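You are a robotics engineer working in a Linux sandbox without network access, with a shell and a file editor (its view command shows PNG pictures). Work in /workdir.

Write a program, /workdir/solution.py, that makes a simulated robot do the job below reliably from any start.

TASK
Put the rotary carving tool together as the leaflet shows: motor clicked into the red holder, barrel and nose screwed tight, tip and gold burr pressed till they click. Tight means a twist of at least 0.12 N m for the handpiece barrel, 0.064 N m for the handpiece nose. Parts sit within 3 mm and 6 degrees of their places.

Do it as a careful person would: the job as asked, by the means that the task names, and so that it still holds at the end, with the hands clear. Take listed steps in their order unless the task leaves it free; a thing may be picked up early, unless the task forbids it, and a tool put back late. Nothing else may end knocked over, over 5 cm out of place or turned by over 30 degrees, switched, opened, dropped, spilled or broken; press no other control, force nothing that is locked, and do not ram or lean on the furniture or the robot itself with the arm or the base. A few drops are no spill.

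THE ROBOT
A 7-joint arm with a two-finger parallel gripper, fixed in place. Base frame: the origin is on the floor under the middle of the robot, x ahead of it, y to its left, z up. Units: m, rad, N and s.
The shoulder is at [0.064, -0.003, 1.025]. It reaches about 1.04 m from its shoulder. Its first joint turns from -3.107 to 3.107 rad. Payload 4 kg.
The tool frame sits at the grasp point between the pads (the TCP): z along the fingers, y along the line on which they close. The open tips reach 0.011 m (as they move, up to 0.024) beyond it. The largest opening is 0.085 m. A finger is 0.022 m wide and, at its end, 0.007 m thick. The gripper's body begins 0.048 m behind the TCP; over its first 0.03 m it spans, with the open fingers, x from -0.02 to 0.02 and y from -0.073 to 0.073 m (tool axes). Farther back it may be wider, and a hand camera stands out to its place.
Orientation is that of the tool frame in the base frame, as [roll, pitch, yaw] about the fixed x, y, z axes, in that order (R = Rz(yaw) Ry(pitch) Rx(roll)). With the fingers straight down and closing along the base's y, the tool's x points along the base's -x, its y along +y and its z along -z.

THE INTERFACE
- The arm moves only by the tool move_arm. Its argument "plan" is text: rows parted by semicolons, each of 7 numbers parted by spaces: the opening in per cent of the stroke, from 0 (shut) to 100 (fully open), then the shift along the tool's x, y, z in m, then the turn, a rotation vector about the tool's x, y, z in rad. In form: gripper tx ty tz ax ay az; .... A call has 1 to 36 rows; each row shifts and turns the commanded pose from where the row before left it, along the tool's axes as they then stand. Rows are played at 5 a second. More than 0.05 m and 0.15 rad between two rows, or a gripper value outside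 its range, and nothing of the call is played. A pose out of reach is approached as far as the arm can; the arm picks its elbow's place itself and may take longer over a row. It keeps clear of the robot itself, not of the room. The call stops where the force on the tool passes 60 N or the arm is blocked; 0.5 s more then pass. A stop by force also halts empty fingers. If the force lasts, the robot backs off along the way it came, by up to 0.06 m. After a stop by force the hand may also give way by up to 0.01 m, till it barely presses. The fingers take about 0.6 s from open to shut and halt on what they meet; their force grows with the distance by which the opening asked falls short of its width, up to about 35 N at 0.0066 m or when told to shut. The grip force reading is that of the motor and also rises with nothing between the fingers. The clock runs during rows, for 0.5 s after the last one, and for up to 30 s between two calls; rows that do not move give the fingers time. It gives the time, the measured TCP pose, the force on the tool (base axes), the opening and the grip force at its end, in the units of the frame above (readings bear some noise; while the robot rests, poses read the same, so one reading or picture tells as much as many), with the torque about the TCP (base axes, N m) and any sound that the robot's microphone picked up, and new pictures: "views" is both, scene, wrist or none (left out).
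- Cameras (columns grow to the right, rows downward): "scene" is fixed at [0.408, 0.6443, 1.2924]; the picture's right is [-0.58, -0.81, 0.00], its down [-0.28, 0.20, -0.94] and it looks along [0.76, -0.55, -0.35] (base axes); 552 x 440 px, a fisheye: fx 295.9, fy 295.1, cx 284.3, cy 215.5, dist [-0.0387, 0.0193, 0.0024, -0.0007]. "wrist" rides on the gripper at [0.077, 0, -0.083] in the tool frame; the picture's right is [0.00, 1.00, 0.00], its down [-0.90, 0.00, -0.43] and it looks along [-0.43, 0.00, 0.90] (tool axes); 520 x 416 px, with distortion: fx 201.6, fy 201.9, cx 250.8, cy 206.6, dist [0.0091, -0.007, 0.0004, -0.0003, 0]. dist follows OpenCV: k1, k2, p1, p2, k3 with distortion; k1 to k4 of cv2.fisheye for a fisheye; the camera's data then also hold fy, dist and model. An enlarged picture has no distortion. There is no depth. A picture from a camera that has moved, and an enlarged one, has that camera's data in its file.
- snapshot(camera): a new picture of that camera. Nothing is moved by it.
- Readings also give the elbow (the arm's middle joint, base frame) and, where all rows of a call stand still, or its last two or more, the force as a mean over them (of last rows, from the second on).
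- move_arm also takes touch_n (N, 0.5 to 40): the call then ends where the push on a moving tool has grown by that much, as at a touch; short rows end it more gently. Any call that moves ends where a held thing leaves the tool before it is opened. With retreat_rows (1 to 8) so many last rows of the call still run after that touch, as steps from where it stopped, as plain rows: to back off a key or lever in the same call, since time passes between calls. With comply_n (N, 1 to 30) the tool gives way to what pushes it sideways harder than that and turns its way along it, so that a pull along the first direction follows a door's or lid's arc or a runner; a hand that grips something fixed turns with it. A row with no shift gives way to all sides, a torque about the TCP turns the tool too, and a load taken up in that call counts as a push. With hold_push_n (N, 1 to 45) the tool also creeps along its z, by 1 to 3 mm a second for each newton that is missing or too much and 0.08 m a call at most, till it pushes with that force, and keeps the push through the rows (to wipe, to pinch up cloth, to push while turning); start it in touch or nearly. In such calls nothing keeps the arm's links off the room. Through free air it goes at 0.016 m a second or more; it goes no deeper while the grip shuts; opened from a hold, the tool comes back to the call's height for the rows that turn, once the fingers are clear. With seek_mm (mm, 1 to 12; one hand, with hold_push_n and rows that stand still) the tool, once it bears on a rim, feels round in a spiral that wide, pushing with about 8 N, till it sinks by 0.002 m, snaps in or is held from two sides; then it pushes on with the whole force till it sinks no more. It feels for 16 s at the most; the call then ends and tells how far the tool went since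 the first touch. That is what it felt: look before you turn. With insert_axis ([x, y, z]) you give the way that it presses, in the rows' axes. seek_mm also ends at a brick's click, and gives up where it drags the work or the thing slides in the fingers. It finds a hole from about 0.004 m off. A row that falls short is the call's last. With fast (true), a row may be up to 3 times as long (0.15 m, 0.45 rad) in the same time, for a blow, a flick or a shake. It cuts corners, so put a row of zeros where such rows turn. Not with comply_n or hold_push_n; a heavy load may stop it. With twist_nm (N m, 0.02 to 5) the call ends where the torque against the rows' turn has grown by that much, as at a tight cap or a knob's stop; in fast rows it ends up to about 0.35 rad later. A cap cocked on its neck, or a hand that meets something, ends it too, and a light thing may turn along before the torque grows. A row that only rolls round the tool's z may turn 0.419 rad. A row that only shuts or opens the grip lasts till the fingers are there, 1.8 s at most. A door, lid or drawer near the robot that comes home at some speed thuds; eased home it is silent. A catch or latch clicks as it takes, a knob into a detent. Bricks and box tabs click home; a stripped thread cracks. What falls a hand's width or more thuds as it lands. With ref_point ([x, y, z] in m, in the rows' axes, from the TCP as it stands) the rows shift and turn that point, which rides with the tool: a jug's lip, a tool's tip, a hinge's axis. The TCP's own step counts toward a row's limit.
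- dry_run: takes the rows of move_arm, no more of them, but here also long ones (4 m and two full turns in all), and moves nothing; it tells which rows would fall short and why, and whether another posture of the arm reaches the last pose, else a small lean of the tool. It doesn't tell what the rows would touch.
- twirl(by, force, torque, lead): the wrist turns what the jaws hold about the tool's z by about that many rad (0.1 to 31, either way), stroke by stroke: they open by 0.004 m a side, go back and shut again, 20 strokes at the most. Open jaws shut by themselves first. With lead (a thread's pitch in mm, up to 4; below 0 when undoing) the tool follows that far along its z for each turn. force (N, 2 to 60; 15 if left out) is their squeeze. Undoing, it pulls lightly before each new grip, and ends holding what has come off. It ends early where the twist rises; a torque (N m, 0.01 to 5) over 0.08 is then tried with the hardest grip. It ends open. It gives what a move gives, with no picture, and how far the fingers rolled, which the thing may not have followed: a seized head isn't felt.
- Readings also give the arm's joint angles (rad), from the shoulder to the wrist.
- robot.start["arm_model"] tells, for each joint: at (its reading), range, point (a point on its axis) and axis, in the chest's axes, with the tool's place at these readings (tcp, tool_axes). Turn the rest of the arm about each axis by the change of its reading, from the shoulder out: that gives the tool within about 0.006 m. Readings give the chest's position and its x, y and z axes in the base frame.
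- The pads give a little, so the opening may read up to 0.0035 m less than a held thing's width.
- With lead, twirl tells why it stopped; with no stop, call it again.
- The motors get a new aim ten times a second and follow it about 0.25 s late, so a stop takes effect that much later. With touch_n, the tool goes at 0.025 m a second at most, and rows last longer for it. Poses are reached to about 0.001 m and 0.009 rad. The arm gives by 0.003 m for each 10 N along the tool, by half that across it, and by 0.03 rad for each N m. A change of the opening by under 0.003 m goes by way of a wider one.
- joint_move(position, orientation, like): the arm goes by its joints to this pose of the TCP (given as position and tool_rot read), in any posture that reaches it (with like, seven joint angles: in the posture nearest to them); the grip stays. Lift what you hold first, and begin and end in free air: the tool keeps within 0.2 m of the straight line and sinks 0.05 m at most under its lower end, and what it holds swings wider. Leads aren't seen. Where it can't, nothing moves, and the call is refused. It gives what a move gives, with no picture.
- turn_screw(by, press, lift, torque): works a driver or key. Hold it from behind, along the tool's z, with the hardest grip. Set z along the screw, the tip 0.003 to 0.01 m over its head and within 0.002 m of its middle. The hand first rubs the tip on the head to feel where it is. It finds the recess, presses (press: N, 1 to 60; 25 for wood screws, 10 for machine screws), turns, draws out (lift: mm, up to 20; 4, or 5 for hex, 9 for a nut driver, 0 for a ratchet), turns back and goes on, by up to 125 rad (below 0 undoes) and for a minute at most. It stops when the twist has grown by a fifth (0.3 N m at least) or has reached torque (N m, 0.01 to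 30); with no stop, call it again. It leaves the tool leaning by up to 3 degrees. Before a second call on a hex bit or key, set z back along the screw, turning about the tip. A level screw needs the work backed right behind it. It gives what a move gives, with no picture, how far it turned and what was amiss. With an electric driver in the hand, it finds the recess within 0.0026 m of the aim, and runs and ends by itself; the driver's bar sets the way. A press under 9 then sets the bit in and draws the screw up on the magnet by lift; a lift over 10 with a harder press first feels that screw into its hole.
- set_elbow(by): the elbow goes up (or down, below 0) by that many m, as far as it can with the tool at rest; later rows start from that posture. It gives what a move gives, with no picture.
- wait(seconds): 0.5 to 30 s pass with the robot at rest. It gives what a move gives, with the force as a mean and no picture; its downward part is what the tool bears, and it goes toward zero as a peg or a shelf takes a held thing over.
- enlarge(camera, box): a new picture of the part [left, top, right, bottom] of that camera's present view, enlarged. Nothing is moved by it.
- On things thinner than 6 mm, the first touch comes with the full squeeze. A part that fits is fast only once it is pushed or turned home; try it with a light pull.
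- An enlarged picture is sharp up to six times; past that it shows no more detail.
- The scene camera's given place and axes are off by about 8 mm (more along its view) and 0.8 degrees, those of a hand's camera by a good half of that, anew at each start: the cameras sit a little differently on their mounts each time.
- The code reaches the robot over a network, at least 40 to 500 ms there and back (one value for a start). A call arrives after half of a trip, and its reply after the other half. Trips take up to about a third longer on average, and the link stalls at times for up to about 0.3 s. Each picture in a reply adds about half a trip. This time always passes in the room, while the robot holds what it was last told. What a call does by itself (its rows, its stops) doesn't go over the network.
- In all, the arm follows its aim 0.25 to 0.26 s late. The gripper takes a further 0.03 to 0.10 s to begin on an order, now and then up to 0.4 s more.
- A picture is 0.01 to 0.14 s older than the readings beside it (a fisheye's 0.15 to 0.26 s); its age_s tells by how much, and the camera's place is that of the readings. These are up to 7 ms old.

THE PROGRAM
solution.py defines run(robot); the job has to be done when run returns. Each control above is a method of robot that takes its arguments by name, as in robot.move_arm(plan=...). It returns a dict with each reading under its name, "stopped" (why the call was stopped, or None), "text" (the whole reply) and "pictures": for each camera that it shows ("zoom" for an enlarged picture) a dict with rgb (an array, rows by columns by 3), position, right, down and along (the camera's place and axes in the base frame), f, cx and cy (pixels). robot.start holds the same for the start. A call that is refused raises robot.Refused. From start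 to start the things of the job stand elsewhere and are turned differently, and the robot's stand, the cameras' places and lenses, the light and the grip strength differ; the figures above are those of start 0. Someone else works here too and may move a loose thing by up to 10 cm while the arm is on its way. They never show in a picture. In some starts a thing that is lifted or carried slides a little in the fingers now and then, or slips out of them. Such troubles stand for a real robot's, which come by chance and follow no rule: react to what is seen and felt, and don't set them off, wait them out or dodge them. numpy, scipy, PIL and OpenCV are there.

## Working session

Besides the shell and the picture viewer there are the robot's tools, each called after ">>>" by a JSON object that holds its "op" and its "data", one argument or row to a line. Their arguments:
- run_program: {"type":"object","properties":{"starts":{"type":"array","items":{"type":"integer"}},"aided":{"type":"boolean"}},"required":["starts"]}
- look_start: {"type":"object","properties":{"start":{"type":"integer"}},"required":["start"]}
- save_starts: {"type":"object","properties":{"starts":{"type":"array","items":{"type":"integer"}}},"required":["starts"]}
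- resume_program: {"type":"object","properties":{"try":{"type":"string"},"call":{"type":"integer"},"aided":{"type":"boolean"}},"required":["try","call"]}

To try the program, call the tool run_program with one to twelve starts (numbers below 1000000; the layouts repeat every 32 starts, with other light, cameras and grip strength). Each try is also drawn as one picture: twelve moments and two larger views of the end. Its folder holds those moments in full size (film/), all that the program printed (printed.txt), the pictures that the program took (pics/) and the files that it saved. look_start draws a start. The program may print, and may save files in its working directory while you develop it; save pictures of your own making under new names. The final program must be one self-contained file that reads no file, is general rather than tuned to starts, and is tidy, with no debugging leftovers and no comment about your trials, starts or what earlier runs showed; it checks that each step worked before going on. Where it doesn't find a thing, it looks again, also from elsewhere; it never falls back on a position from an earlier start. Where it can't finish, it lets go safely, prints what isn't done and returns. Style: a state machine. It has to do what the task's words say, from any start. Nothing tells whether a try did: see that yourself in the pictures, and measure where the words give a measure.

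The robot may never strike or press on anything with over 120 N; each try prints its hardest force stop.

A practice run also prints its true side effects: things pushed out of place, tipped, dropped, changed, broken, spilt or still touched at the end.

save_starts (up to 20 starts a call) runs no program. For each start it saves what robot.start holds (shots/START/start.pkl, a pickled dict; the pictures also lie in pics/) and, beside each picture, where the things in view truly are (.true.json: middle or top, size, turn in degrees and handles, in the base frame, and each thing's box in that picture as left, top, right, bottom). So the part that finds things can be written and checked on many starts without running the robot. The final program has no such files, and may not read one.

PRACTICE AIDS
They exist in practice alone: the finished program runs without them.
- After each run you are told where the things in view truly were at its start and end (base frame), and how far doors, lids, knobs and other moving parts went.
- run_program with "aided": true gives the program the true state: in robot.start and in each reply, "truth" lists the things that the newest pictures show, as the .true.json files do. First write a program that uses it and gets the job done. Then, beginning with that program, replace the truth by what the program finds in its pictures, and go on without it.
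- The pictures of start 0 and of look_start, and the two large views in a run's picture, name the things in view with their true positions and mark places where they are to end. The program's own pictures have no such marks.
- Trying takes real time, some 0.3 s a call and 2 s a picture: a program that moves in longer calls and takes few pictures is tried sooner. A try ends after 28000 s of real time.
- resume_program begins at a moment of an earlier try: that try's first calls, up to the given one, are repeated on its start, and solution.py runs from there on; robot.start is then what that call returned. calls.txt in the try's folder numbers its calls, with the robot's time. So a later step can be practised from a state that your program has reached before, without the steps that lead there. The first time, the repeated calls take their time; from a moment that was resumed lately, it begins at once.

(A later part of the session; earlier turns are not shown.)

```bash
mkdir -p /workdir/dev; cd /workdir; cat > dev/base.py <<'EOF'
import json, pickle, math
import numpy as np, cv2
from scipy.spatial.transform import Rotation as Rot

def rot_of(r): return Rot.from_euler('xyz', r['tool_rot']).as_matrix()
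def down(yaw=0.0, pitch=0.0):
    R0 = np.diag([-1.0, 1.0, -1.0])
    return Rot.from_euler('z', yaw).as_matrix() @ Rot.from_euler('y', -pitch).as_matrix() @ R0

class Arm:
    def __init__(s, robot):
        s.r = robot; s.last = robot.start; s.grip = 100; s.n = 0
        s.p = np.array(s.last['position']); s.R = rot_of(s.last)
    def rows(s, p, R, step=0.045, astep=0.14):
        dp = np.array(p) - s.p; rv = Rot.from_matrix(s.R.T @ R).as_rotvec()
        n = max(1, int(math.ceil(max(np.linalg.norm(dp) / step, np.linalg.norm(rv) / astep))))
        out = []; Rc = s.R.copy()
        for i in range(n):
            out.append([s.grip, *(Rc.T @ dp / n), *(rv / n)])
            Rc = Rc @ Rot.from_rotvec(rv / n).as_matrix()
        return out
    def play(s, rows, **kw):
        for i in range(0, len(rows), 36):
            plan = '; '.join(' '.join('%.5f' % v for v in r) for r in rows[i:i + 36])
            k = dict(kw)
            if i + 36 < len(rows): k.pop('views', None)
            s.last = s.r.move_arm(plan=plan, **k)
            if s.last['stopped']: break
        s.p = np.array(s.last['position']); s.R = rot_of(s.last)
        return s.last
    def go(s, p, R=None, step=0.045, **kw):
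        return s.play(s.rows(p, s.R if R is None else R, step), **kw)
    def set(s, g, n=1, **kw):
        s.grip = g
        return s.play([[g, 0, 0, 0, 0, 0, 0]] * n, **kw)
    def say(s, tag=''):
        l = s.last
        print(tag, '| t', l['t'], 'p', l['position'], 'rot', l['tool_rot'], 'F', l['ft_force'], 'T', l['torque'], 'w', l['gripper_width'], 'gf', l['grasp_force'], 'stop', l['stopped'])
        extra = [x for x in l['text'].split('\n') if x.split(':')[0] not in ('t', 'position', 'tool_rot', 'ft_force', 'torque', 'gripper_width', 'grasp_force', 'joint angles', 'elbow', 'chest position', 'chest axes', 'pictures')]
        if extra: print('      ', extra)

def project(pic, P):
    d = np.atleast_2d(P) - pic['position']
    z = d @ pic['along']
    return np.stack([pic['cx'] + pic['f'] * (d @ pic['right']) / z, pic['cy'] + pic.get('fy', pic['f']) * (d @ pic['down']) / z], -1)
EOF
cat > dev/e1.py <<'EOF'
def run(robot):
    a = Arm(robot)
    r = a.go([0.55, 0.0, 1.05], down(0, 0), views='both'); a.say()
    print(r['text']); print([k for k in r])
    for t in r['truth']: print(t)
    r = a.go([0.62, 0.0, 1.05], down(0, 0.6), views='both'); a.say()
    for t in r['truth']: print(t)
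    z = robot.enlarge(camera='wrist', box=[130, 60, 390, 268]); print(z['text'], {k: (v if k != 'rgb' else v.shape) for k, v in z['pictures']['zoom'].items()})
    r = a.go([0.55, 0.0, 0.95], down(np.pi/2, 0), views='wrist'); a.say()
    r = a.go([0.6, 0.0, 1.05], down(np.pi/2, -0.44), views='wrist'); a.say()
    for t in r['truth']: print(t)
EOF
cat dev/base.py dev/e1.py > solution.py
```

```text
(no output)
```

>>> {"op": "run_program", "data": {
  "starts": [0],
  "aided": true
}}

```text
start 0: the program ran to its end; ended at 9 s after 5 calls; force stops 0; side effects: none; picture: runs/004_start0/film.png
truly, at the start (base frame, m): drive coupling middle [0.508, 0.068, 0.75], turned 66.0 degrees; collet spindle middle [0.725, -0.024, 0.789], turned -96.0 degrees; ribbed lock ring middle [0.555, -0.123, 0.755], turned -167.0 degrees; handpiece motor middle [0.629, -0.109, 0.779], turned -70.0 degrees; handpiece barrel middle [0.61, 0.105, 0.764], turned 12.0 degrees; handpiece nose middle [0.604, 0.01, 0.765], turned -7.0 degrees; nose tip middle [0.792, 0.129, 0.745], turned -67.0 degrees
truly, at the end (base frame, m): drive coupling middle [0.508, 0.068, 0.75], turned 66.0 degrees; collet spindle middle [0.725, -0.024, 0.789], turned -96.0 degrees; ribbed lock ring middle [0.555, -0.123, 0.755], turned -167.0 degrees; handpiece motor middle [0.629, -0.109, 0.779], turned -70.0 degrees; handpiece barrel middle [0.61, 0.105, 0.764], turned 12.0 degrees; handpiece nose middle [0.604, 0.01, 0.765], turned -7.0 degrees; nose tip middle [0.792, 0.129, 0.745], turned -67.0 degrees; gold ball burr middle [0.716, -0.104, 0.77], turned -96.0 degrees; blue taper burr middle [0.72, -0.064, 0.771], turned -96.0 degrees; burr block middle [0.72, -0.064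, 0.75], turned -96.0 degrees; blue plug middle [0.836, -0.26, 0.747], turned -90.0 degrees; carving tool leaflet middle [0.995, 0.074, 0.873], turned -90.0 degrees
.0036, -0.5   ]), 'f': 403.9, 'cx': 241.2, 'cy': 293.8, 'age_s': 0.026, 'rgb': (417, 520, 3)}
 | t 8.1 p [0.5821, 0.0011, 0.9925] rot [-3.013, 0.253, -2.216] F [-0.2, -0.3, 0.0] T [0.01, 0.0, 0.01] w 0.0852 gf 0.1 stop None
       ['out of reach, approached as far as the arm can: row 8 (row 8: joint 6, 7 at its end (1 is at the shoulder); short by 0.011 m and 0.122 rad)', "joints allow a turn about the tool's z of: [6.109, 0.0]"]
 | t 9.0 p [0.5819, 0.0016, 0.9925] rot [-3.013, 0.251, -2.216] F [0.2, -0.1, 0.3] T [-0.01, 0.0, -0.01] w 0.0852 gf 0.0 stop None
       ['out of reach, approached as far as the arm can: row 1 (row 1: joint 6, 7 at its end (1 is at the shoulder); short by 0.008 m and 0.14 rad)', "joints allow a turn about the tool's z of: [6.109, 0.0]"]
{'name': 'drive coupling', 'centre': [0.508, 0.068, 0.75], 'size': [0.013, 0.013, 0.02], 'yaw': 66.0, 'tilt': 0, 'foot_top_z': [0.74, 0.76]}
{'name': 'collet spindle', 'centre': [0.725, -0.024, 0.789], 'size': [0.013, 0.013, 0.077], 'yaw': -96.0, 'tilt': 0, 'foot_top_z': [0.751, 0.828]}
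{'name': 'ribbed lock ring', 'centre': [0.555, -0.123, 0.755], 'size': [0.027, 0.027, 0.029], 'yaw': -167.0, 'tilt': 0, 'foot_top_z': [0.74, 0.769]}
{'name': 'handpiece motor', 'centre': [0.629, -0.109, 0.779], 'size': [0.028, 0.028, 0.079], 'yaw': -70.0, 'tilt': 0, 'foot_top_z': [0.74, 0.819]}
{'name': 'handpiece barrel', 'centre': [0.61, 0.105, 0.764], 'size': [0.028, 0.028, 0.048], 'yaw': 12.0, 'tilt': 0, 'foot_top_z': [0.74, 0.788]}
{'name': 'handpiece nose', 'centre': [0.604, 0.01, 0.765], 'size': [0.026, 0.026, 0.05], 'yaw': -7.0, 'tilt': 0, 'foot_top_z': [0.74, 0.79]}
{'name': 'nose tip', 'centre': [0.792, 0.129, 0.745], 'size': [0.015, 0.015, 0.01], 'yaw': -67.0, 'tilt': 0, 'foot_top_z': [0.74, 0.75]}
{'name': 'gold ball burr', 'centre': [0.716, -0.104, 0.77], 'size': [0.01, 0.01, 0.052], 'yaw': -96.0, 'tilt': 0, 'foot_top_z': [0.744, 0.796]}
{'name': 'blue taper burr', 'centre': [0.72, -0.064, 0.771], 'size': [0.008, 0.008, 0.054], 'yaw': -96.0, 'tilt': 0, 'foot_top_z': [0.744, 0.798]}
{'name': 'burr block', 'centre': [0.72, -0.064, 0.75], 'size': [0.116, 0.044, 0.02], 'yaw': -96.0, 'tilt': 0, 'foot_top_z': [0.74, 0.76]}
{'name': 'blue plug', 'centre': [0.836, -0.26, 0.747], 'size': [0.015, 0.015, 0.05], 'yaw': -90.0, 'tilt': 90, 'foot_top_z': [0.74, 0.755]}
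{'name': 'carving tool leaflet', 'centre': [0.995, 0.074, 0.873], 'size': [0.42, 0.193, 0.265], 'yaw': -90.0, 'tilt': 0, 'foot_top_z': [0.74, 1.005]}
```

```bash
cd /workdir; ls runs/004_start0 runs/004_start0/*/; head -20 runs/004_start0/printed.txt | cut -c1-400; cat runs/004_start0/calls.txt | cut -c1-200; grep -n zoom runs/004_start0/printed.txt | cut -c1-600
```

```text
runs/004_start0:
calls.txt
film
film.png
pics
printed.txt
solution.py

runs/004_start0/film/:
00_0s.png
01_0s.png
02_3s.png
03_3s.png
04_3s.png
05_3s.png
06_4s.png
07_4s.png
08_4s.png
09_4s.png
10_9s.png
11_9s.png

runs/004_start0/pics/:
000_scene.json
000_scene.png
000_wrist.json
000_wrist.png
001_scene.json
001_scene.png
001_wrist.json
001_wrist.png
002_scene.json
002_scene.png
002_wrist.json
002_wrist.png
003_zoom.json
003_zoom.png
004_wrist.json
004_wrist.png
005_wrist.json
005_wrist.png
 | t 2.5 p [0.5488, -0.0031, 1.0517] rot [3.138, -0.002, -3.14] F [1.2, 0.1, -0.6] T [0.01, -0.01, 0.02] w 0.0852 gf 0.1 stop None
       ["joints allow a turn about the tool's z of: [6.283, 0.0]"]
t: 2.5
position: [0.5488, -0.0031, 1.0517]
tool_rot: [3.138, -0.002, -3.14]
ft_force: [1.2, 0.1, -0.6]
torque: [0.01, -0.01, 0.02]
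gripper_width: 0.0852
grasp_force: 0.1
joint angles: [-0.162, 0.452, -0.25, 1.271, 0.106, 1.433, 3.065]
elbow: [0.2408, -0.036, 1.4021]
joints allow a turn about the tool's z of: [6.283, 0.0]
chest position: [-0.0, 0.0001, 1.0247]
chest axes: [[1.0, -0.0001, 0.0], [0.0001, 1.0, 0.0], [0.0, 0.0, 1.0]]
['stopped', 'text', 't', 'position', 'tool_rot', 'ft_force', 'torque', 'gripper_width', 'grasp_force', 'joint angles', 'elbow', "joints allow a turn about the tool's z of", 'chest position', 'chest axes', 'truth', 'pictures']
{'name': 'drive coupling', 'centre': [0.508, 0.068, 0.75], 'size': [0.013, 0.013, 0.02], 'yaw': 66.0, 'tilt': 0, 'foot_top_z': [0.74, 0.76]}
{'name': 'collet spindle', 'centre': [0.725, -0.024, 0.789], 'size': [0.013, 0.013, 0.077], 'yaw': -96.0, 'tilt': 0, 'foot_top_z': [0.751, 0.828]}
{'name': 'ribbed lock ring', 'centre': [0.555, -0.123, 0.755], 'size': [0.027, 0.027, 0.029], 'yaw': -167.0, 'tilt': 0, 'foot_top_z': [0.74, 0.769]}
{'name': 'handpiece motor', 'centre': [0.629, -0.109, 0.779], 'size': [0.028, 0.028, 0.079], 'yaw': -70.0, 'tilt': 0, 'foot_top_z': [0.74, 0.819]}
{'name': 'handpiece barrel', 'centre': [0.61, 0.105, 0.764], 'size': [0.028, 0.028, 0.048], 'yaw': 12.0, 'tilt': 0, 'foot_top_z': [0.74, 0.788]}
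1 2.5 s move_arm
2 4.4 s move_arm
3 4.8 s enlarge
4 8.1 s move_arm
5 9.0 s move_arm
```

View /workdir/runs/004_start0/film.png

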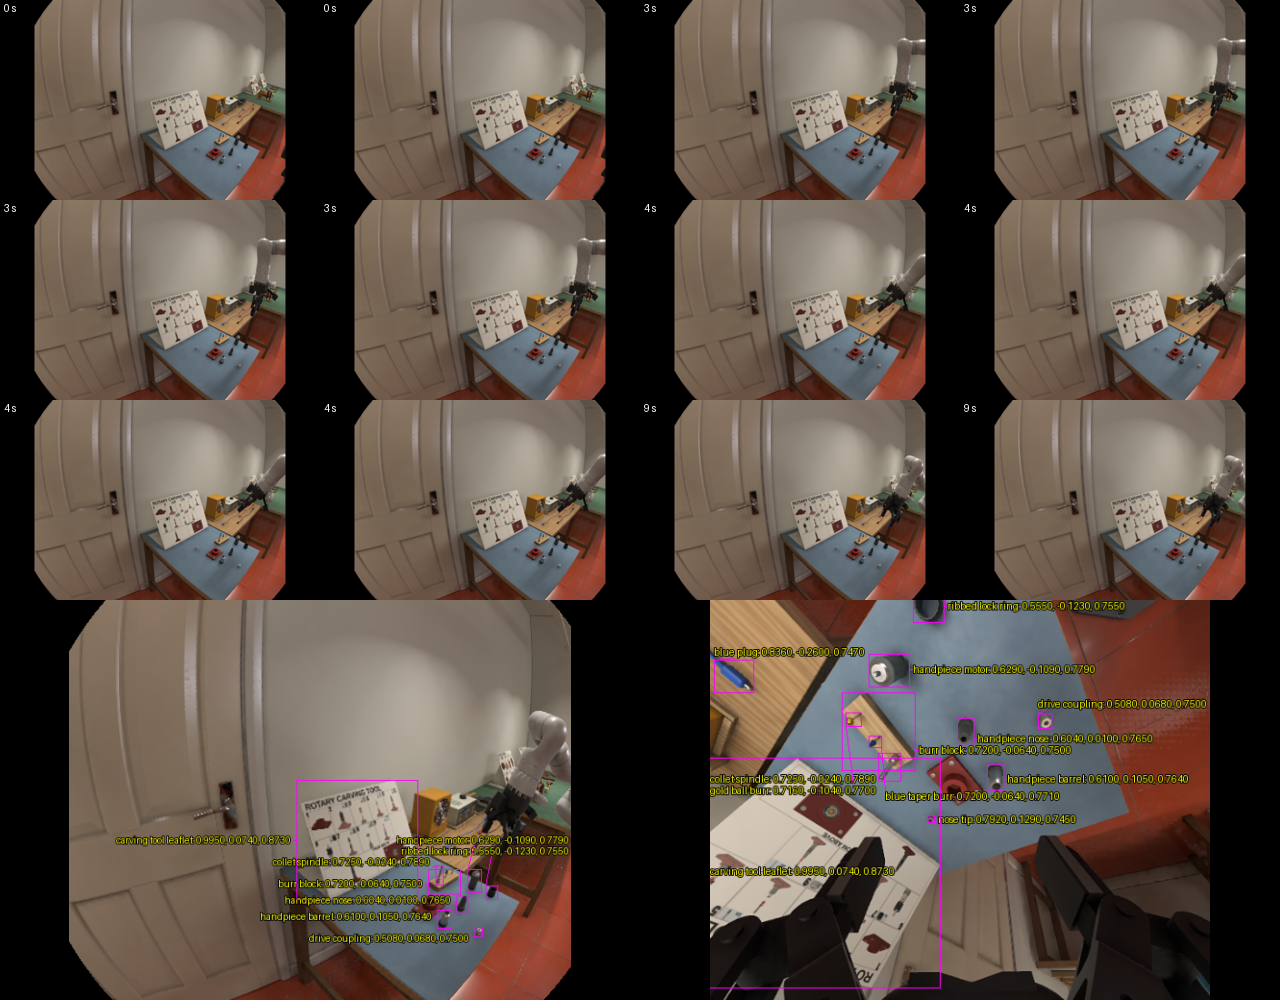

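```bash
cd /workdir; python3 -c "
from PIL import Image
a=Image.open('runs/004_start0/pics/002_wrist.png').rotate(180);b=Image.open('runs/004_start0/pics/003_zoom.png').rotate(180);c=Image.open('runs/004_start0/pics/001_wrist.png').rotate(180)
o=Image.new('RGB',(1560,417));o.paste(a,(0,0));o.paste(b,(520,0));o.paste(c,(1040,0));o.save('/tmp/v.png')"; cat runs/004_start0/pics/003_zoom.json runs/004_start0/pics/002_wrist.json
```

```text
{"position": [0.5076, 0.0025, 1.0746], "right": [0.0016, 1.0, -0.0044], "down": [0.5, 0.003, 0.866], "along": [0.866, -0.0036, -0.5], "f": 403.9, "cx": 241.2, "cy": 293.8, "age_s": 0.026}{"position": [0.5077, 0.0026, 1.0748], "right": [0.0018, 1.0, -0.0042], "down": [0.5009, 0.0027, 0.8655], "along": [0.8655, -0.0036, -0.5009], "f": 201.6, "cx": 250.8, "cy": 206.6, "fy": 201.9, "dist": [0.0091, -0.007, 0.0004, -0.0003, 0], "model": "radial", "age_s": 0.034}
```

View /tmp/v.png

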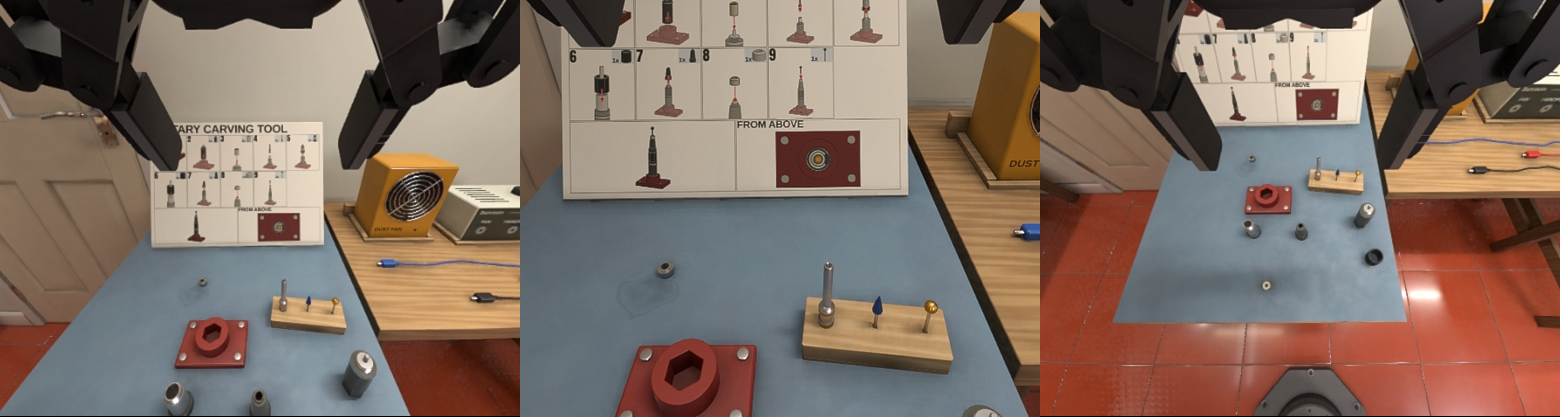

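```bash
cd /workdir; cat >> dev/base.py <<'EOF'

def zoom_at(robot, a, P, half):
    """enlarge about base point P, half = half width in m"""
    R = a.R; c = a.p + R @ np.array([0.077, 0, -0.083])
    pic = dict(position=c, right=R @ np.array([0, 1., 0]), down=R @ np.array([-0.9021, 0, -0.4315]), along=R @ np.array([-0.4315, 0, 0.9021]), f=201.6, cx=250.8, cy=206.6)
    u, v = project(pic, np.array(P))[0]
    h = max(43, 201.6 * half / ((np.array(P) - c) @ pic['along']))
    u = np.clip(u, h, 520 - h); v = np.clip(v, .8 * h, 416 - .8 * h)
    return robot.enlarge(camera='wrist', box=[int(u - h), int(v - .8 * h), int(u + h), int(v + .8 * h)])
def cam_pose(P, dist, yaw, pitch):
    R = down(yaw, pitch)
    along = R @ np.array([-0.4315, 0, 0.9021])
    c = np.array(P) - dist * along
    return c - R @ np.array([0.077, 0, -0.083]), R
EOF
cat > dev/e1.py <<'EOF'
def run(robot):
    a = Arm(robot)
    a.go([0.55, 0.074, 1.05], down(0, 0.3))
    r = a.go([0.80, 0.074, 1.07], down(0, 0.8), views='wrist'); a.say()
    for z in (0.95, 0.88, 0.79):
        for y in (0.21, 0.074, -0.06):
            zoom_at(robot, a, [0.995 + (z - .873) * .45, y, z], 0.085)
    a.go([0.6, 0.074, 1.05], down(0, 0.6))
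    T = {'coupling': [0.508, 0.068, 0.75], 'barrel': [0.61, 0.105, 0.764], 'nose': [0.604, 0.01, 0.765], 'ring': [0.555, -0.123, 0.755], 'motor': [0.629, -0.109, 0.779], 'burr': [0.716, -0.104, 0.77], 'spindle': [0.725, -0.024, 0.789], 'holder': [0.68, 0.1, 0.76], 'tip': [0.792, 0.129, 0.745]}
    for k, P in T.items():
        p, R = cam_pose(P, 0.17, -0.3, 0.55)
        a.go(p, R); a.say(k)
        zoom_at(robot, a, P, 0.05 if k in ('motor', 'spindle', 'holder') else 0.03)
EOF
cat dev/base.py dev/e1.py > solution.py
cat > dev/mont.py <<'EOF'
import sys,glob
from PIL import Image
def mont(fs,cols,rot=0,scale=1,out='/tmp/v.png'):
    ims=[Image.open(f).convert('RGB').rotate(rot) for f in fs]
    w=int(max(i.width for i in ims)*scale);h=int(max(i.height for i in ims)*scale)
    o=Image.new('RGB',(w*cols,h*((len(ims)+cols-1)//cols)))
    for k,i in enumerate(ims): o.paste(i.resize((int(i.width*scale),int(i.height*scale)),Image.LANCZOS),(k%cols*w,k//cols*h))
    o.save(out)
if __name__=='__main__':
    mont(sys.argv[4:],int(sys.argv[1]),int(sys.argv[2]),float(sys.argv[3]))
EOF
```

```text
(no output)
```

>>> {"op": "run_program", "data": {
  "starts": [0]
}}

```text
start 0: the program ran to its end; ended at 25 s after 30 calls; force stops 0; side effects: none; picture: runs/005_start0/film.png
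truly, at the start (base frame, m): drive coupling middle [0.508, 0.068, 0.75], turned 66.0 degrees; collet spindle middle [0.725, -0.024, 0.789], turned -96.0 degrees; ribbed lock ring middle [0.555, -0.123, 0.755], turned -167.0 degrees; handpiece motor middle [0.629, -0.109, 0.779], turned -70.0 degrees; handpiece barrel middle [0.61, 0.105, 0.764], turned 12.0 degrees; handpiece nose middle [0.604, 0.01, 0.765], turned -7.0 degrees; nose tip middle [0.792, 0.129, 0.745], turned -67.0 degrees
truly, at the end (base frame, m): drive coupling middle [0.508, 0.068, 0.75], turned 66.0 degrees; collet spindle middle [0.725, -0.024, 0.789], turned -96.0 degrees; ribbed lock ring middle [0.555, -0.123, 0.755], turned -167.0 degrees; handpiece motor middle [0.629, -0.109, 0.779], turned -70.0 degrees; handpiece barrel middle [0.61, 0.105, 0.764], turned 12.0 degrees; handpiece nose middle [0.604, 0.01, 0.765], turned -7.0 degrees; nose tip middle [0.792, 0.129, 0.745], turned -67.0 degrees; burr block middle [0.72, -0.064, 0.75], turned -96.0 degrees; carving tool leaflet middle [0.995, 0.074, 0.873], turned -90.0 degrees; blue plug middle [0.836, -0.26, 0.747], turned -90.0 degrees
 | t 4.3 p [0.7973, 0.08, 1.0725] rot [-3.138, 0.8, -3.14] F [0.3, -0.4, 0.0] T [0.03, 0.01, 0.03] w 0.0852 gf 0.0 stop None
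       ["joints allow a turn about the tool's z of: [6.283, -0.698]"]
coupling | t 10.4 p [0.4758, 0.075, 0.8112] rot [-3.14, 0.55, 2.841] F [-0.4, 0.1, -1.1] T [-0.01, -0.05, 0.01] w 0.0852 gf 0.0 stop None
       ["joints allow a turn about the tool's z of: [6.283, -2.094]"]
barrel | t 12.7 p [0.5789, 0.1158, 0.8252] rot [-3.14, 0.548, 2.843] F [-0.8, 0.2, -0.2] T [-0.05, -0.01, -0.02] w 0.0852 gf 0.1 stop None
       ["joints allow a turn about the tool's z of: [6.283, -1.92]"]
nose | t 14.3 p [0.5695, 0.0173, 0.826] rot [3.14, 0.548, 2.845] F [-0.2, 0.8, 0.3] T [-0.02, -0.03, 0.02] w 0.0852 gf 0.1 stop None
       ["joints allow a turn about the tool's z of: [6.283, -1.92]"]
ring | t 16.9 p [0.5244, -0.1082, 0.8197] rot [3.14, 0.548, 2.845] F [0.7, 0.2, 0.9] T [0.02, 0.01, 0.03] w 0.0852 gf 0.0 stop None
       ["joints allow a turn about the tool's z of: [6.283, -1.571]"]
motor | t 18.4 p [0.5973, -0.1007, 0.8397] rot [3.141, 0.548, 2.836] F [-0.2, -0.1, 0.1] T [0.05, 0.06, 0.01] w 0.0852 gf 0.1 stop None
       ["joints allow a turn about the tool's z of: [6.283, -1.571]"]
burr | t 19.7 p [0.6823, -0.0928, 0.8292] rot [-3.135, 0.552, 2.845] F [-0.9, -0.2, 0.8] T [-0.01, -0.02, 0.04] w 0.0852 gf 0.0 stop None
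       ["joints allow a turn about the tool's z of: [6.283, -1.222]"]
spindle | t 21.0 p [0.6901, -0.0174, 0.853] rot [3.14, 0.557, 2.838] F [-0.6, 0.1, 0.3] T [0.05, -0.04, 0.04] w 0.0852 gf 0.1 stop None
       ["joints allow a turn about the tool's z of: [6.283, -1.396]"]
holder | t 22.9 p [0.6487, 0.1081, 0.8225] rot [-3.14, 0.551, 2.847] F [0.2, 0.0, 0.4] T [0.01, 0.03, -0.01] w 0.0852 gf 0.1 stop None
       ["joints allow a turn about the tool's z of: [6.283, -1.745]"]
tip | t 24.4 p [0.7651, 0.1401, 0.8074] rot [3.14, 0.542, 2.84] F [0.8, -0.5, 0.7] T [0.0, 0.0, -0.02] w 0.0852 gf 0.0 stop None
       ["joints allow a turn about the tool's z of: [6.283, -1.396]"]
```

```bash
cd /workdir; P=runs/005_start0/pics; ls $P/*zoom.png | wc -l; python3 dev/mont.py 3 180 1 $(ls $P/*zoom.png | head -9); cp /tmp/v.png /tmp/v1.png;  python3 dev/mont.py 3 180 1 $(ls $P/*zoom.png | tail -9)
```

```text
18
```

View /tmp/v1.png

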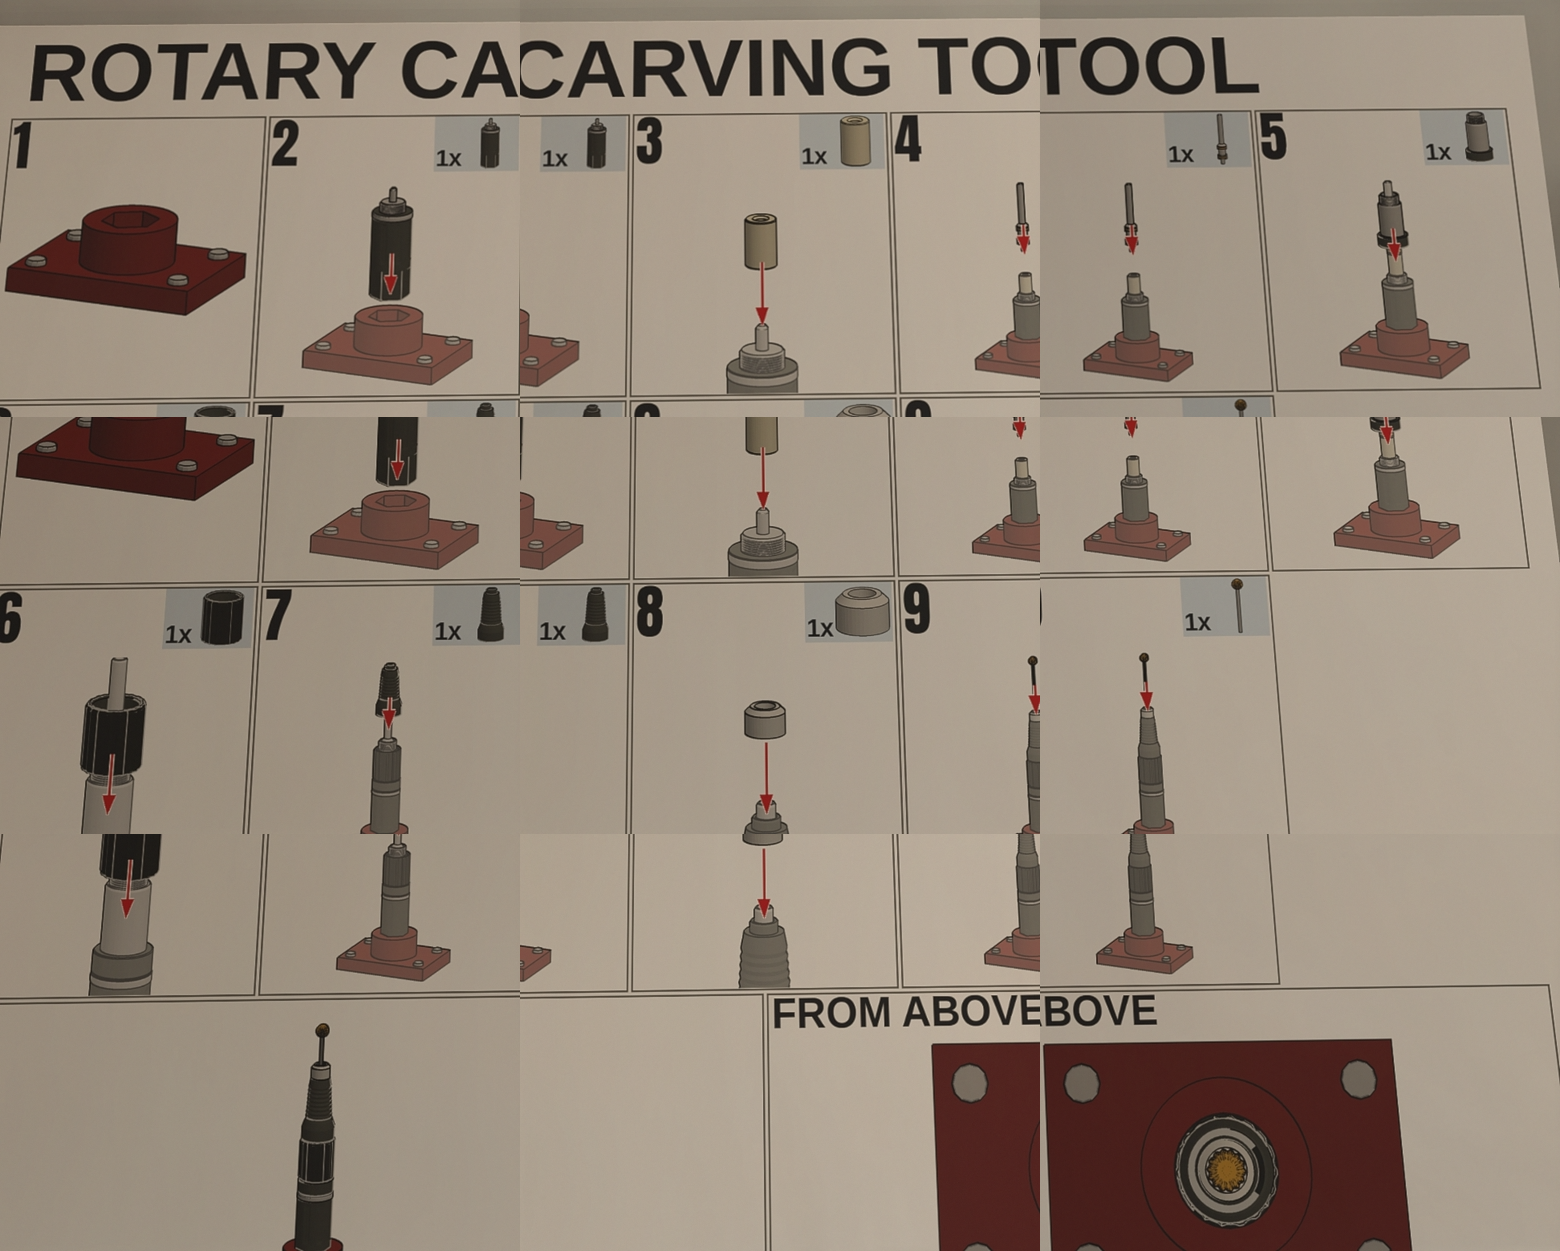

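View /tmp/v.png

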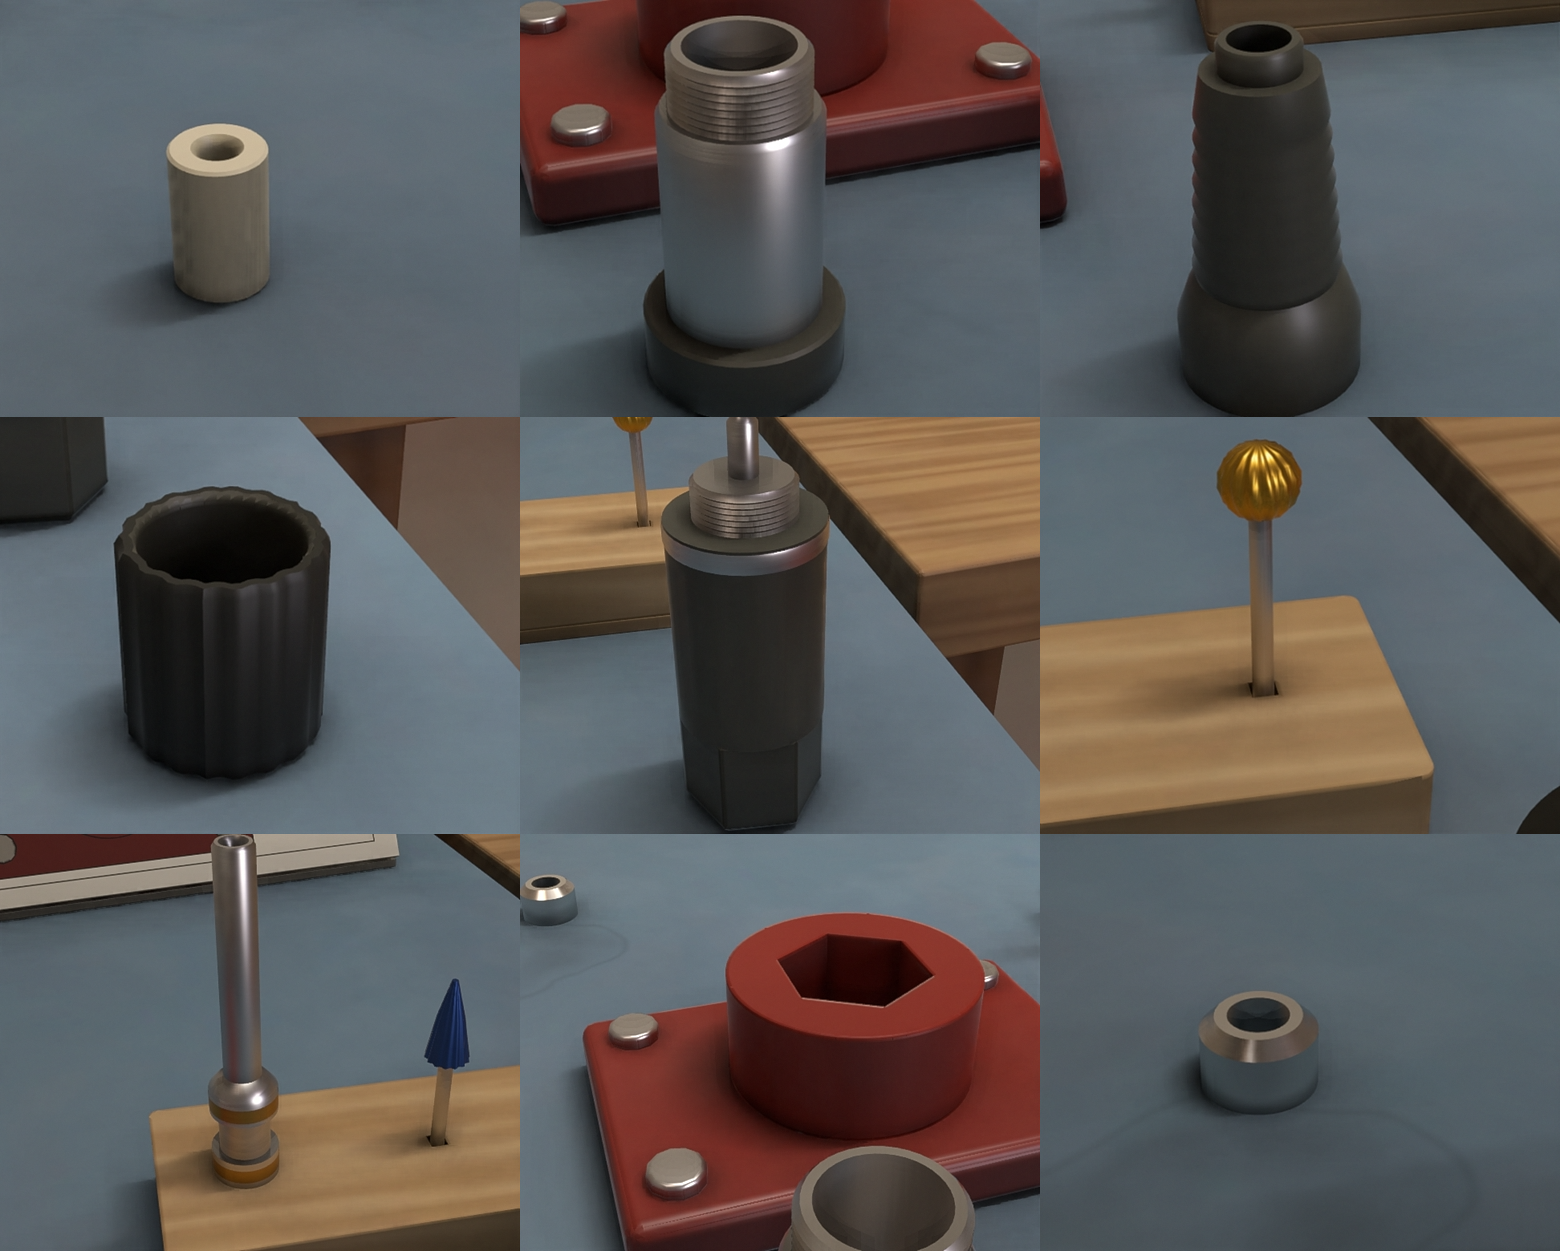

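```bash
cd /workdir; python3 dev/mont.py 6 180 0.5 $(for i in $(seq 0 23); do echo shots/$i/pics/000_wrist.png; done); python3 - <<'EOF'
import pickle,numpy as np,sys
sys.path.insert(0,'dev')
from base import *
for s in range(0,32,3):
    d=pickle.load(open(f'shots/{s}/start.pkl','rb'))
    R=rot_of(d);w=d['pictures']['wrist']
    print(s,np.round(R.T@(w['position']-d['position']),4),np.round(R.T@w['along'],4),np.round(R.T@w['right'],4),w['f'],w['fy'],w['cx'],w['cy'],w['dist'])
import json
r=[json.load(open(f'runs/004_start0/pics/00{i}_wrist.json')) for i in (1,2,4,5)]
for w,(p,ro) in zip([r[0],r[2],r[3]],[([0.5488, -0.0031, 1.0517],[3.138, -0.002, -3.14]),([0.5821, 0.0011, 0.9925],[-3.013, 0.253, -2.216]),([0.5819, 0.0016, 0.9925],[-3.013, 0.251, -2.216])]):
    R=rot_of({'tool_rot':ro}); print(np.round(R.T@(np.array(w['position'])-p),4),np.round(R.T@w['along'],4),np.round(R.T@w['right'],4))
EOF
```

```text
0 [ 0.0782 -0.0003 -0.0831] [-0.4315 -0.0024  0.9021] [2.0e-04 1.0e+00 2.7e-03] 201.6 201.9 250.8 206.6 [ 0.0091 -0.007   0.0004 -0.0003  0.    ]
3 [ 0.0758 -0.001  -0.0829] [-4.306e-01  4.000e-04  9.025e-01] [ 6.e-04  1.e+00 -1.e-04] 201.6 201.9 250.8 206.6 [ 0.0091 -0.007   0.0004 -0.0003  0.    ]
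6 [ 0.0775  0.0001 -0.0831] [-4.309e-01  5.000e-04  9.024e-01] [-9.0e-04  1.0e+00 -1.1e-03] 201.6 201.9 250.8 206.6 [ 0.0091 -0.007   0.0004 -0.0003  0.    ]
9 [ 0.0777 -0.0002 -0.0829] [-4.314e-01 -1.000e-04  9.022e-01] [-0.e+00  1.e+00  2.e-04] 201.6 201.9 250.8 206.6 [ 0.0091 -0.007   0.0004 -0.0003  0.    ]
12 [ 0.0777 -0.0008 -0.0831] [-4.298e-01 -6.000e-04  9.030e-01] [-5.e-04  1.e+00  4.e-04] 201.6 201.9 250.8 206.6 [ 0.0091 -0.007   0.0004 -0.0003  0.    ]
15 [ 0.0778  0.0001 -0.0829] [-0.4309 -0.0021  0.9024] [-0.0013  1.      0.0017] 201.6 201.9 250.8 206.6 [ 0.0091 -0.007   0.0004 -0.0003  0.    ]
18 [ 0.0757 -0.0003 -0.083 ] [-4.297e-01  5.000e-04  9.030e-01] [ 7.e-04  1.e+00 -1.e-04] 201.6 201.9 250.8 206.6 [ 0.0091 -0.007   0.0004 -0.0003  0.    ]
21 [ 0.0776 -0.0001 -0.0825] [-4.314e-01  5.000e-04  9.022e-01] [2.3e-03 1.0e+00 6.0e-04] 201.6 201.9 250.8 206.6 [ 0.0091 -0.007   0.0004 -0.0003  0.    ]
24 [ 0.0774  0.     -0.083 ] [-0.4308  0.0021  0.9025] [ 0.0012  1.     -0.0018] 201.6 201.9 250.8 206.6 [ 0.0091 -0.007   0.0004 -0.0003  0.    ]
27 [ 0.0762 -0.0011 -0.0831] [-4.308e-01 -6.000e-04  9.025e-01] [-7.e-04  1.e+00  3.e-04] 201.6 201.9 250.8 206.6 [ 0.0091 -0.007   0.0004 -0.0003  0.    ]
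30 [ 0.0773  0.0007 -0.0829] [-0.4297  0.0011  0.9029] [ 1.e-03  1.e+00 -8.e-04] 201.6 201.9 250.8 206.6 [ 0.0091 -0.007   0.0004 -0.0003  0.    ]
[ 0.0781  0.     -0.0827] [-0.4316 -0.0017  0.902 ] [-6.0e-04  1.0e+00  1.6e-03]
[ 0.0779  0.0007 -0.0831] [-0.4299 -0.0021  0.9029] [-8.0e-04  1.0e+00  1.9e-03]
[ 0.078   0.0005 -0.0829] [-0.4304 -0.0013  0.9026] [6.0e-04 1.0e+00 1.8e-03]
```

View /tmp/v.png

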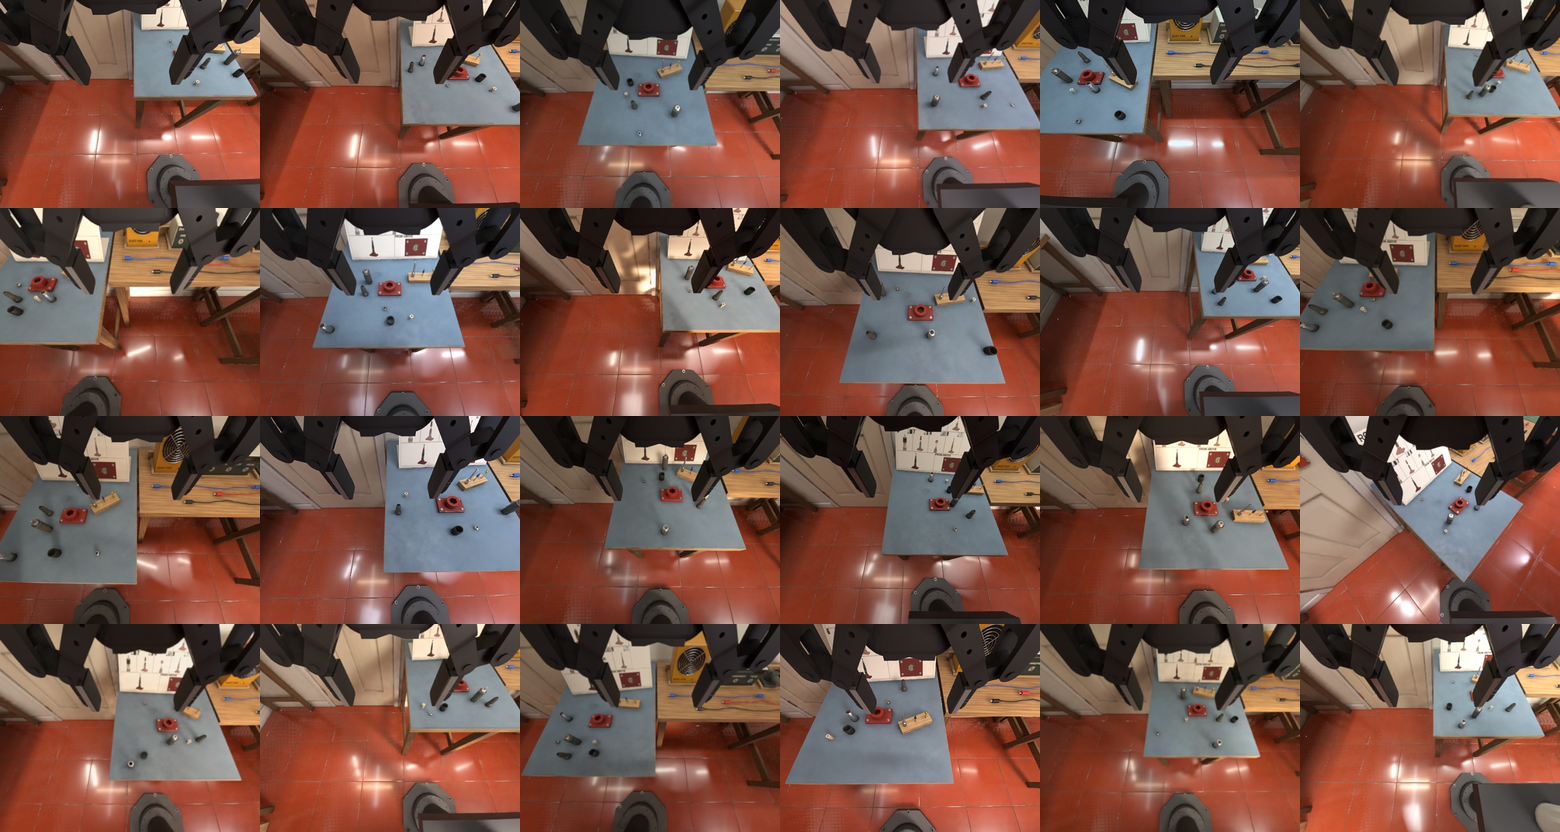

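```bash
cd /workdir; cat > dev/e1.py <<'EOF'
def run(robot):
    a = Arm(robot); D = []
    def st(l): return '%s %s' % (l['position'], l['tool_rot'])
    H = np.array([0.68, 0.1, 0.76])
    a.go([0.55, 0.1, 1.0], down(-0.3, 0))
    for yaw, pitch, dist in [(-0.3, 0, .17), (-0.3, .3, .17), (-1.0, -.2, .2), (-1.57, 0, .17), (-2.4, 0, .22), (-3.14, 0, .17), (-3.9, 0.2, .17), (-4.71, 0, .17), (-5.5, -.3, .17), (-5.5, 0, .25)]:
        p, R = cam_pose(H, dist, yaw, pitch)
        p = p + R @ np.array([-0.02, 0, 0])
        a.go(p, R); e0 = a.p - p; r0 = Rot.from_matrix(a.R @ R.T).as_rotvec()
        a.last = robot.wait(seconds=1.0); a.p = np.array(a.last['position']); a.R = rot_of(a.last)
        e1 = a.p - p; r1 = Rot.from_matrix(a.R @ R.T).as_rotvec()
        a.go(p, R); e2 = a.p - p; r2 = Rot.from_matrix(a.R @ R.T).as_rotvec()
        a.last = robot.wait(seconds=1.0); a.p = np.array(a.last['position']); a.R = rot_of(a.last)
        e3 = a.p - p; r3 = Rot.from_matrix(a.R @ R.T).as_rotvec()
        print(*[np.round(1e3 * x, 1) for x in (e0, e1, e2, e3, r0, r1, r2, r3)], a.last['stopped'])
        z = zoom_at(robot, a, H, 0.07)
        D.append((a.last, z['pictures']['zoom'], {k: v for k, v in z.items() if k != 'pictures'}))
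    pickle.dump(D, open('cal.pkl', 'wb'))
EOF
cat dev/base.py dev/e1.py > solution.py
```

```text
(no output)
```

>>> {"op": "run_program", "data": {
  "starts": [0]
}}

```text
start 0: the program ran to its end; ended at 68 s after 51 calls; force stops 0; side effects: none; picture: runs/006_start0/film.png
truly, at the start (base frame, m): drive coupling middle [0.508, 0.068, 0.75], turned 66.0 degrees; collet spindle middle [0.725, -0.024, 0.789], turned -96.0 degrees; ribbed lock ring middle [0.555, -0.123, 0.755], turned -167.0 degrees; handpiece motor middle [0.629, -0.109, 0.779], turned -70.0 degrees; handpiece barrel middle [0.61, 0.105, 0.764], turned 12.0 degrees; handpiece nose middle [0.604, 0.01, 0.765], turned -7.0 degrees; nose tip middle [0.792, 0.129, 0.745], turned -67.0 degrees
truly, at the end (base frame, m): drive coupling middle [0.508, 0.068, 0.75], turned 66.0 degrees; collet spindle middle [0.725, -0.024, 0.789], turned -96.0 degrees; ribbed lock ring middle [0.555, -0.123, 0.755], turned -167.0 degrees; handpiece motor middle [0.629, -0.109, 0.779], turned -70.0 degrees; handpiece barrel middle [0.61, 0.105, 0.764], turned 12.0 degrees; handpiece nose middle [0.604, 0.01, 0.765], turned -7.0 degrees; nose tip middle [0.792, 0.129, 0.745], turned -67.0 degrees; gold ball burr middle [0.716, -0.104, 0.77], turned -96.0 degrees; blue taper burr middle [0.72, -0.064, 0.771], turned -96.0 degrees; burr block middle [0.72, -0.064, 0.75], turned -96.0 degrees; carving tool leaflet middle [0.995, 0.074, 0.873], turned -90.0 degrees
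[-1.5  3.2  2.1] [-1.8  3.5  1.9] [ 0.5 -1.1  0.8] [ 0.  -1.6  0.2] [ 0.9 -2.4 -5.6] [ 0.  -5.2 -3.6] [-2.2  4.9 -3.6] [-1.9  5.8 -3.6] None
[-0.1 -0.3 -1.4] [-0.  -0.7 -1.8] [0.9 0.7 0.9] [0.9 0.6 0.7] [ 2.1 -4.8  4.5] [ 0.3 -4.3  3.9] [ 0.3 -4.3  3.9] [ 0.3 -4.3  3.9] None
[ 0.3 -0.6 -1.8] [-0.5 -1.1 -1.5] [0.7 0.2 0.2] [0.6 0.1 0.1] [4.  3.  2.5] [4.  3.  0.5] [2.3 2.  0.5] [2.3 2.  0.5] None
[0.7 0.3 1.1] [0.8 0.5 0.8] [-0.7  0.4  0. ] [-0.7  0.3 -0.1] [-1.  -3.6 -4.6] [-2.  -3.6 -0.6] [-2.  -3.6 -0.6] [-2.  -3.6 -0.6] None
[ 0.8 -0.4 -1.5] [ 0.8 -0.5 -1.2] [-0.1  0.4  0. ] [-0.1  0.3 -0.1] [-2.2  4.8 -6.6] [-2.2  4.8 -5.6] [-0.9  3.3  3.4] [-2.2  4.8  3.4] None
[ 1.1 -0.1  1.9] [ 1.2 -0.1  1.8] [-0.3  0.  -0.6] [-0.3 -0.2 -0.6] [ 3.6 -5.  -2.6] [ 4.6 -5.  -2.6] [-1.6 -0.   5.4] [-3.6 -0.   5.4] None
[ 0.5  0.3 -1.4] [ 0.3  0.5 -1.4] [ 0.6  0.5 -0.5] [ 0.5  0.7 -0.4] [ 1.9 -3.2 -5.3] [ 1.9 -3.1 -1.3] [-1.3  9.5 -1.1] [ 0.2  8.1 -1.5] None
[-0.1 -2.2  1.1] [-0.4 -1.7  1. ] [ 0.8 -0.4 -0.6] [ 0.7 -0.2 -0.7] [ 2.  -3.6 -2.6] [ 3.  -3.6  1.4] [-6.   1.6  1.4] [-4.   1.6  1.4] None
[-4.5 -0.1  0.6] [-4.4 -0.   1. ] [-4.4 -0.   0.9] [-4.4 -0.   0.9] [ 22.5 -14.1  50.8] [ 25.3 -14.   51.3] [ 25.3 -14.   51.3] [ 25.3 -14.   51.3] None
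[ 1.5 -1.8 -0. ] [ 1.7 -1.9 -0.5] [-0.4  0.3  0.7] [-0.3  0.6  0.1] [-6.1 -1.8 -3.6] [-7.5 -0.4 -3.6] [ 3.3  1.8 -2.6] [ 1.1  1.1 -0.6] None
```

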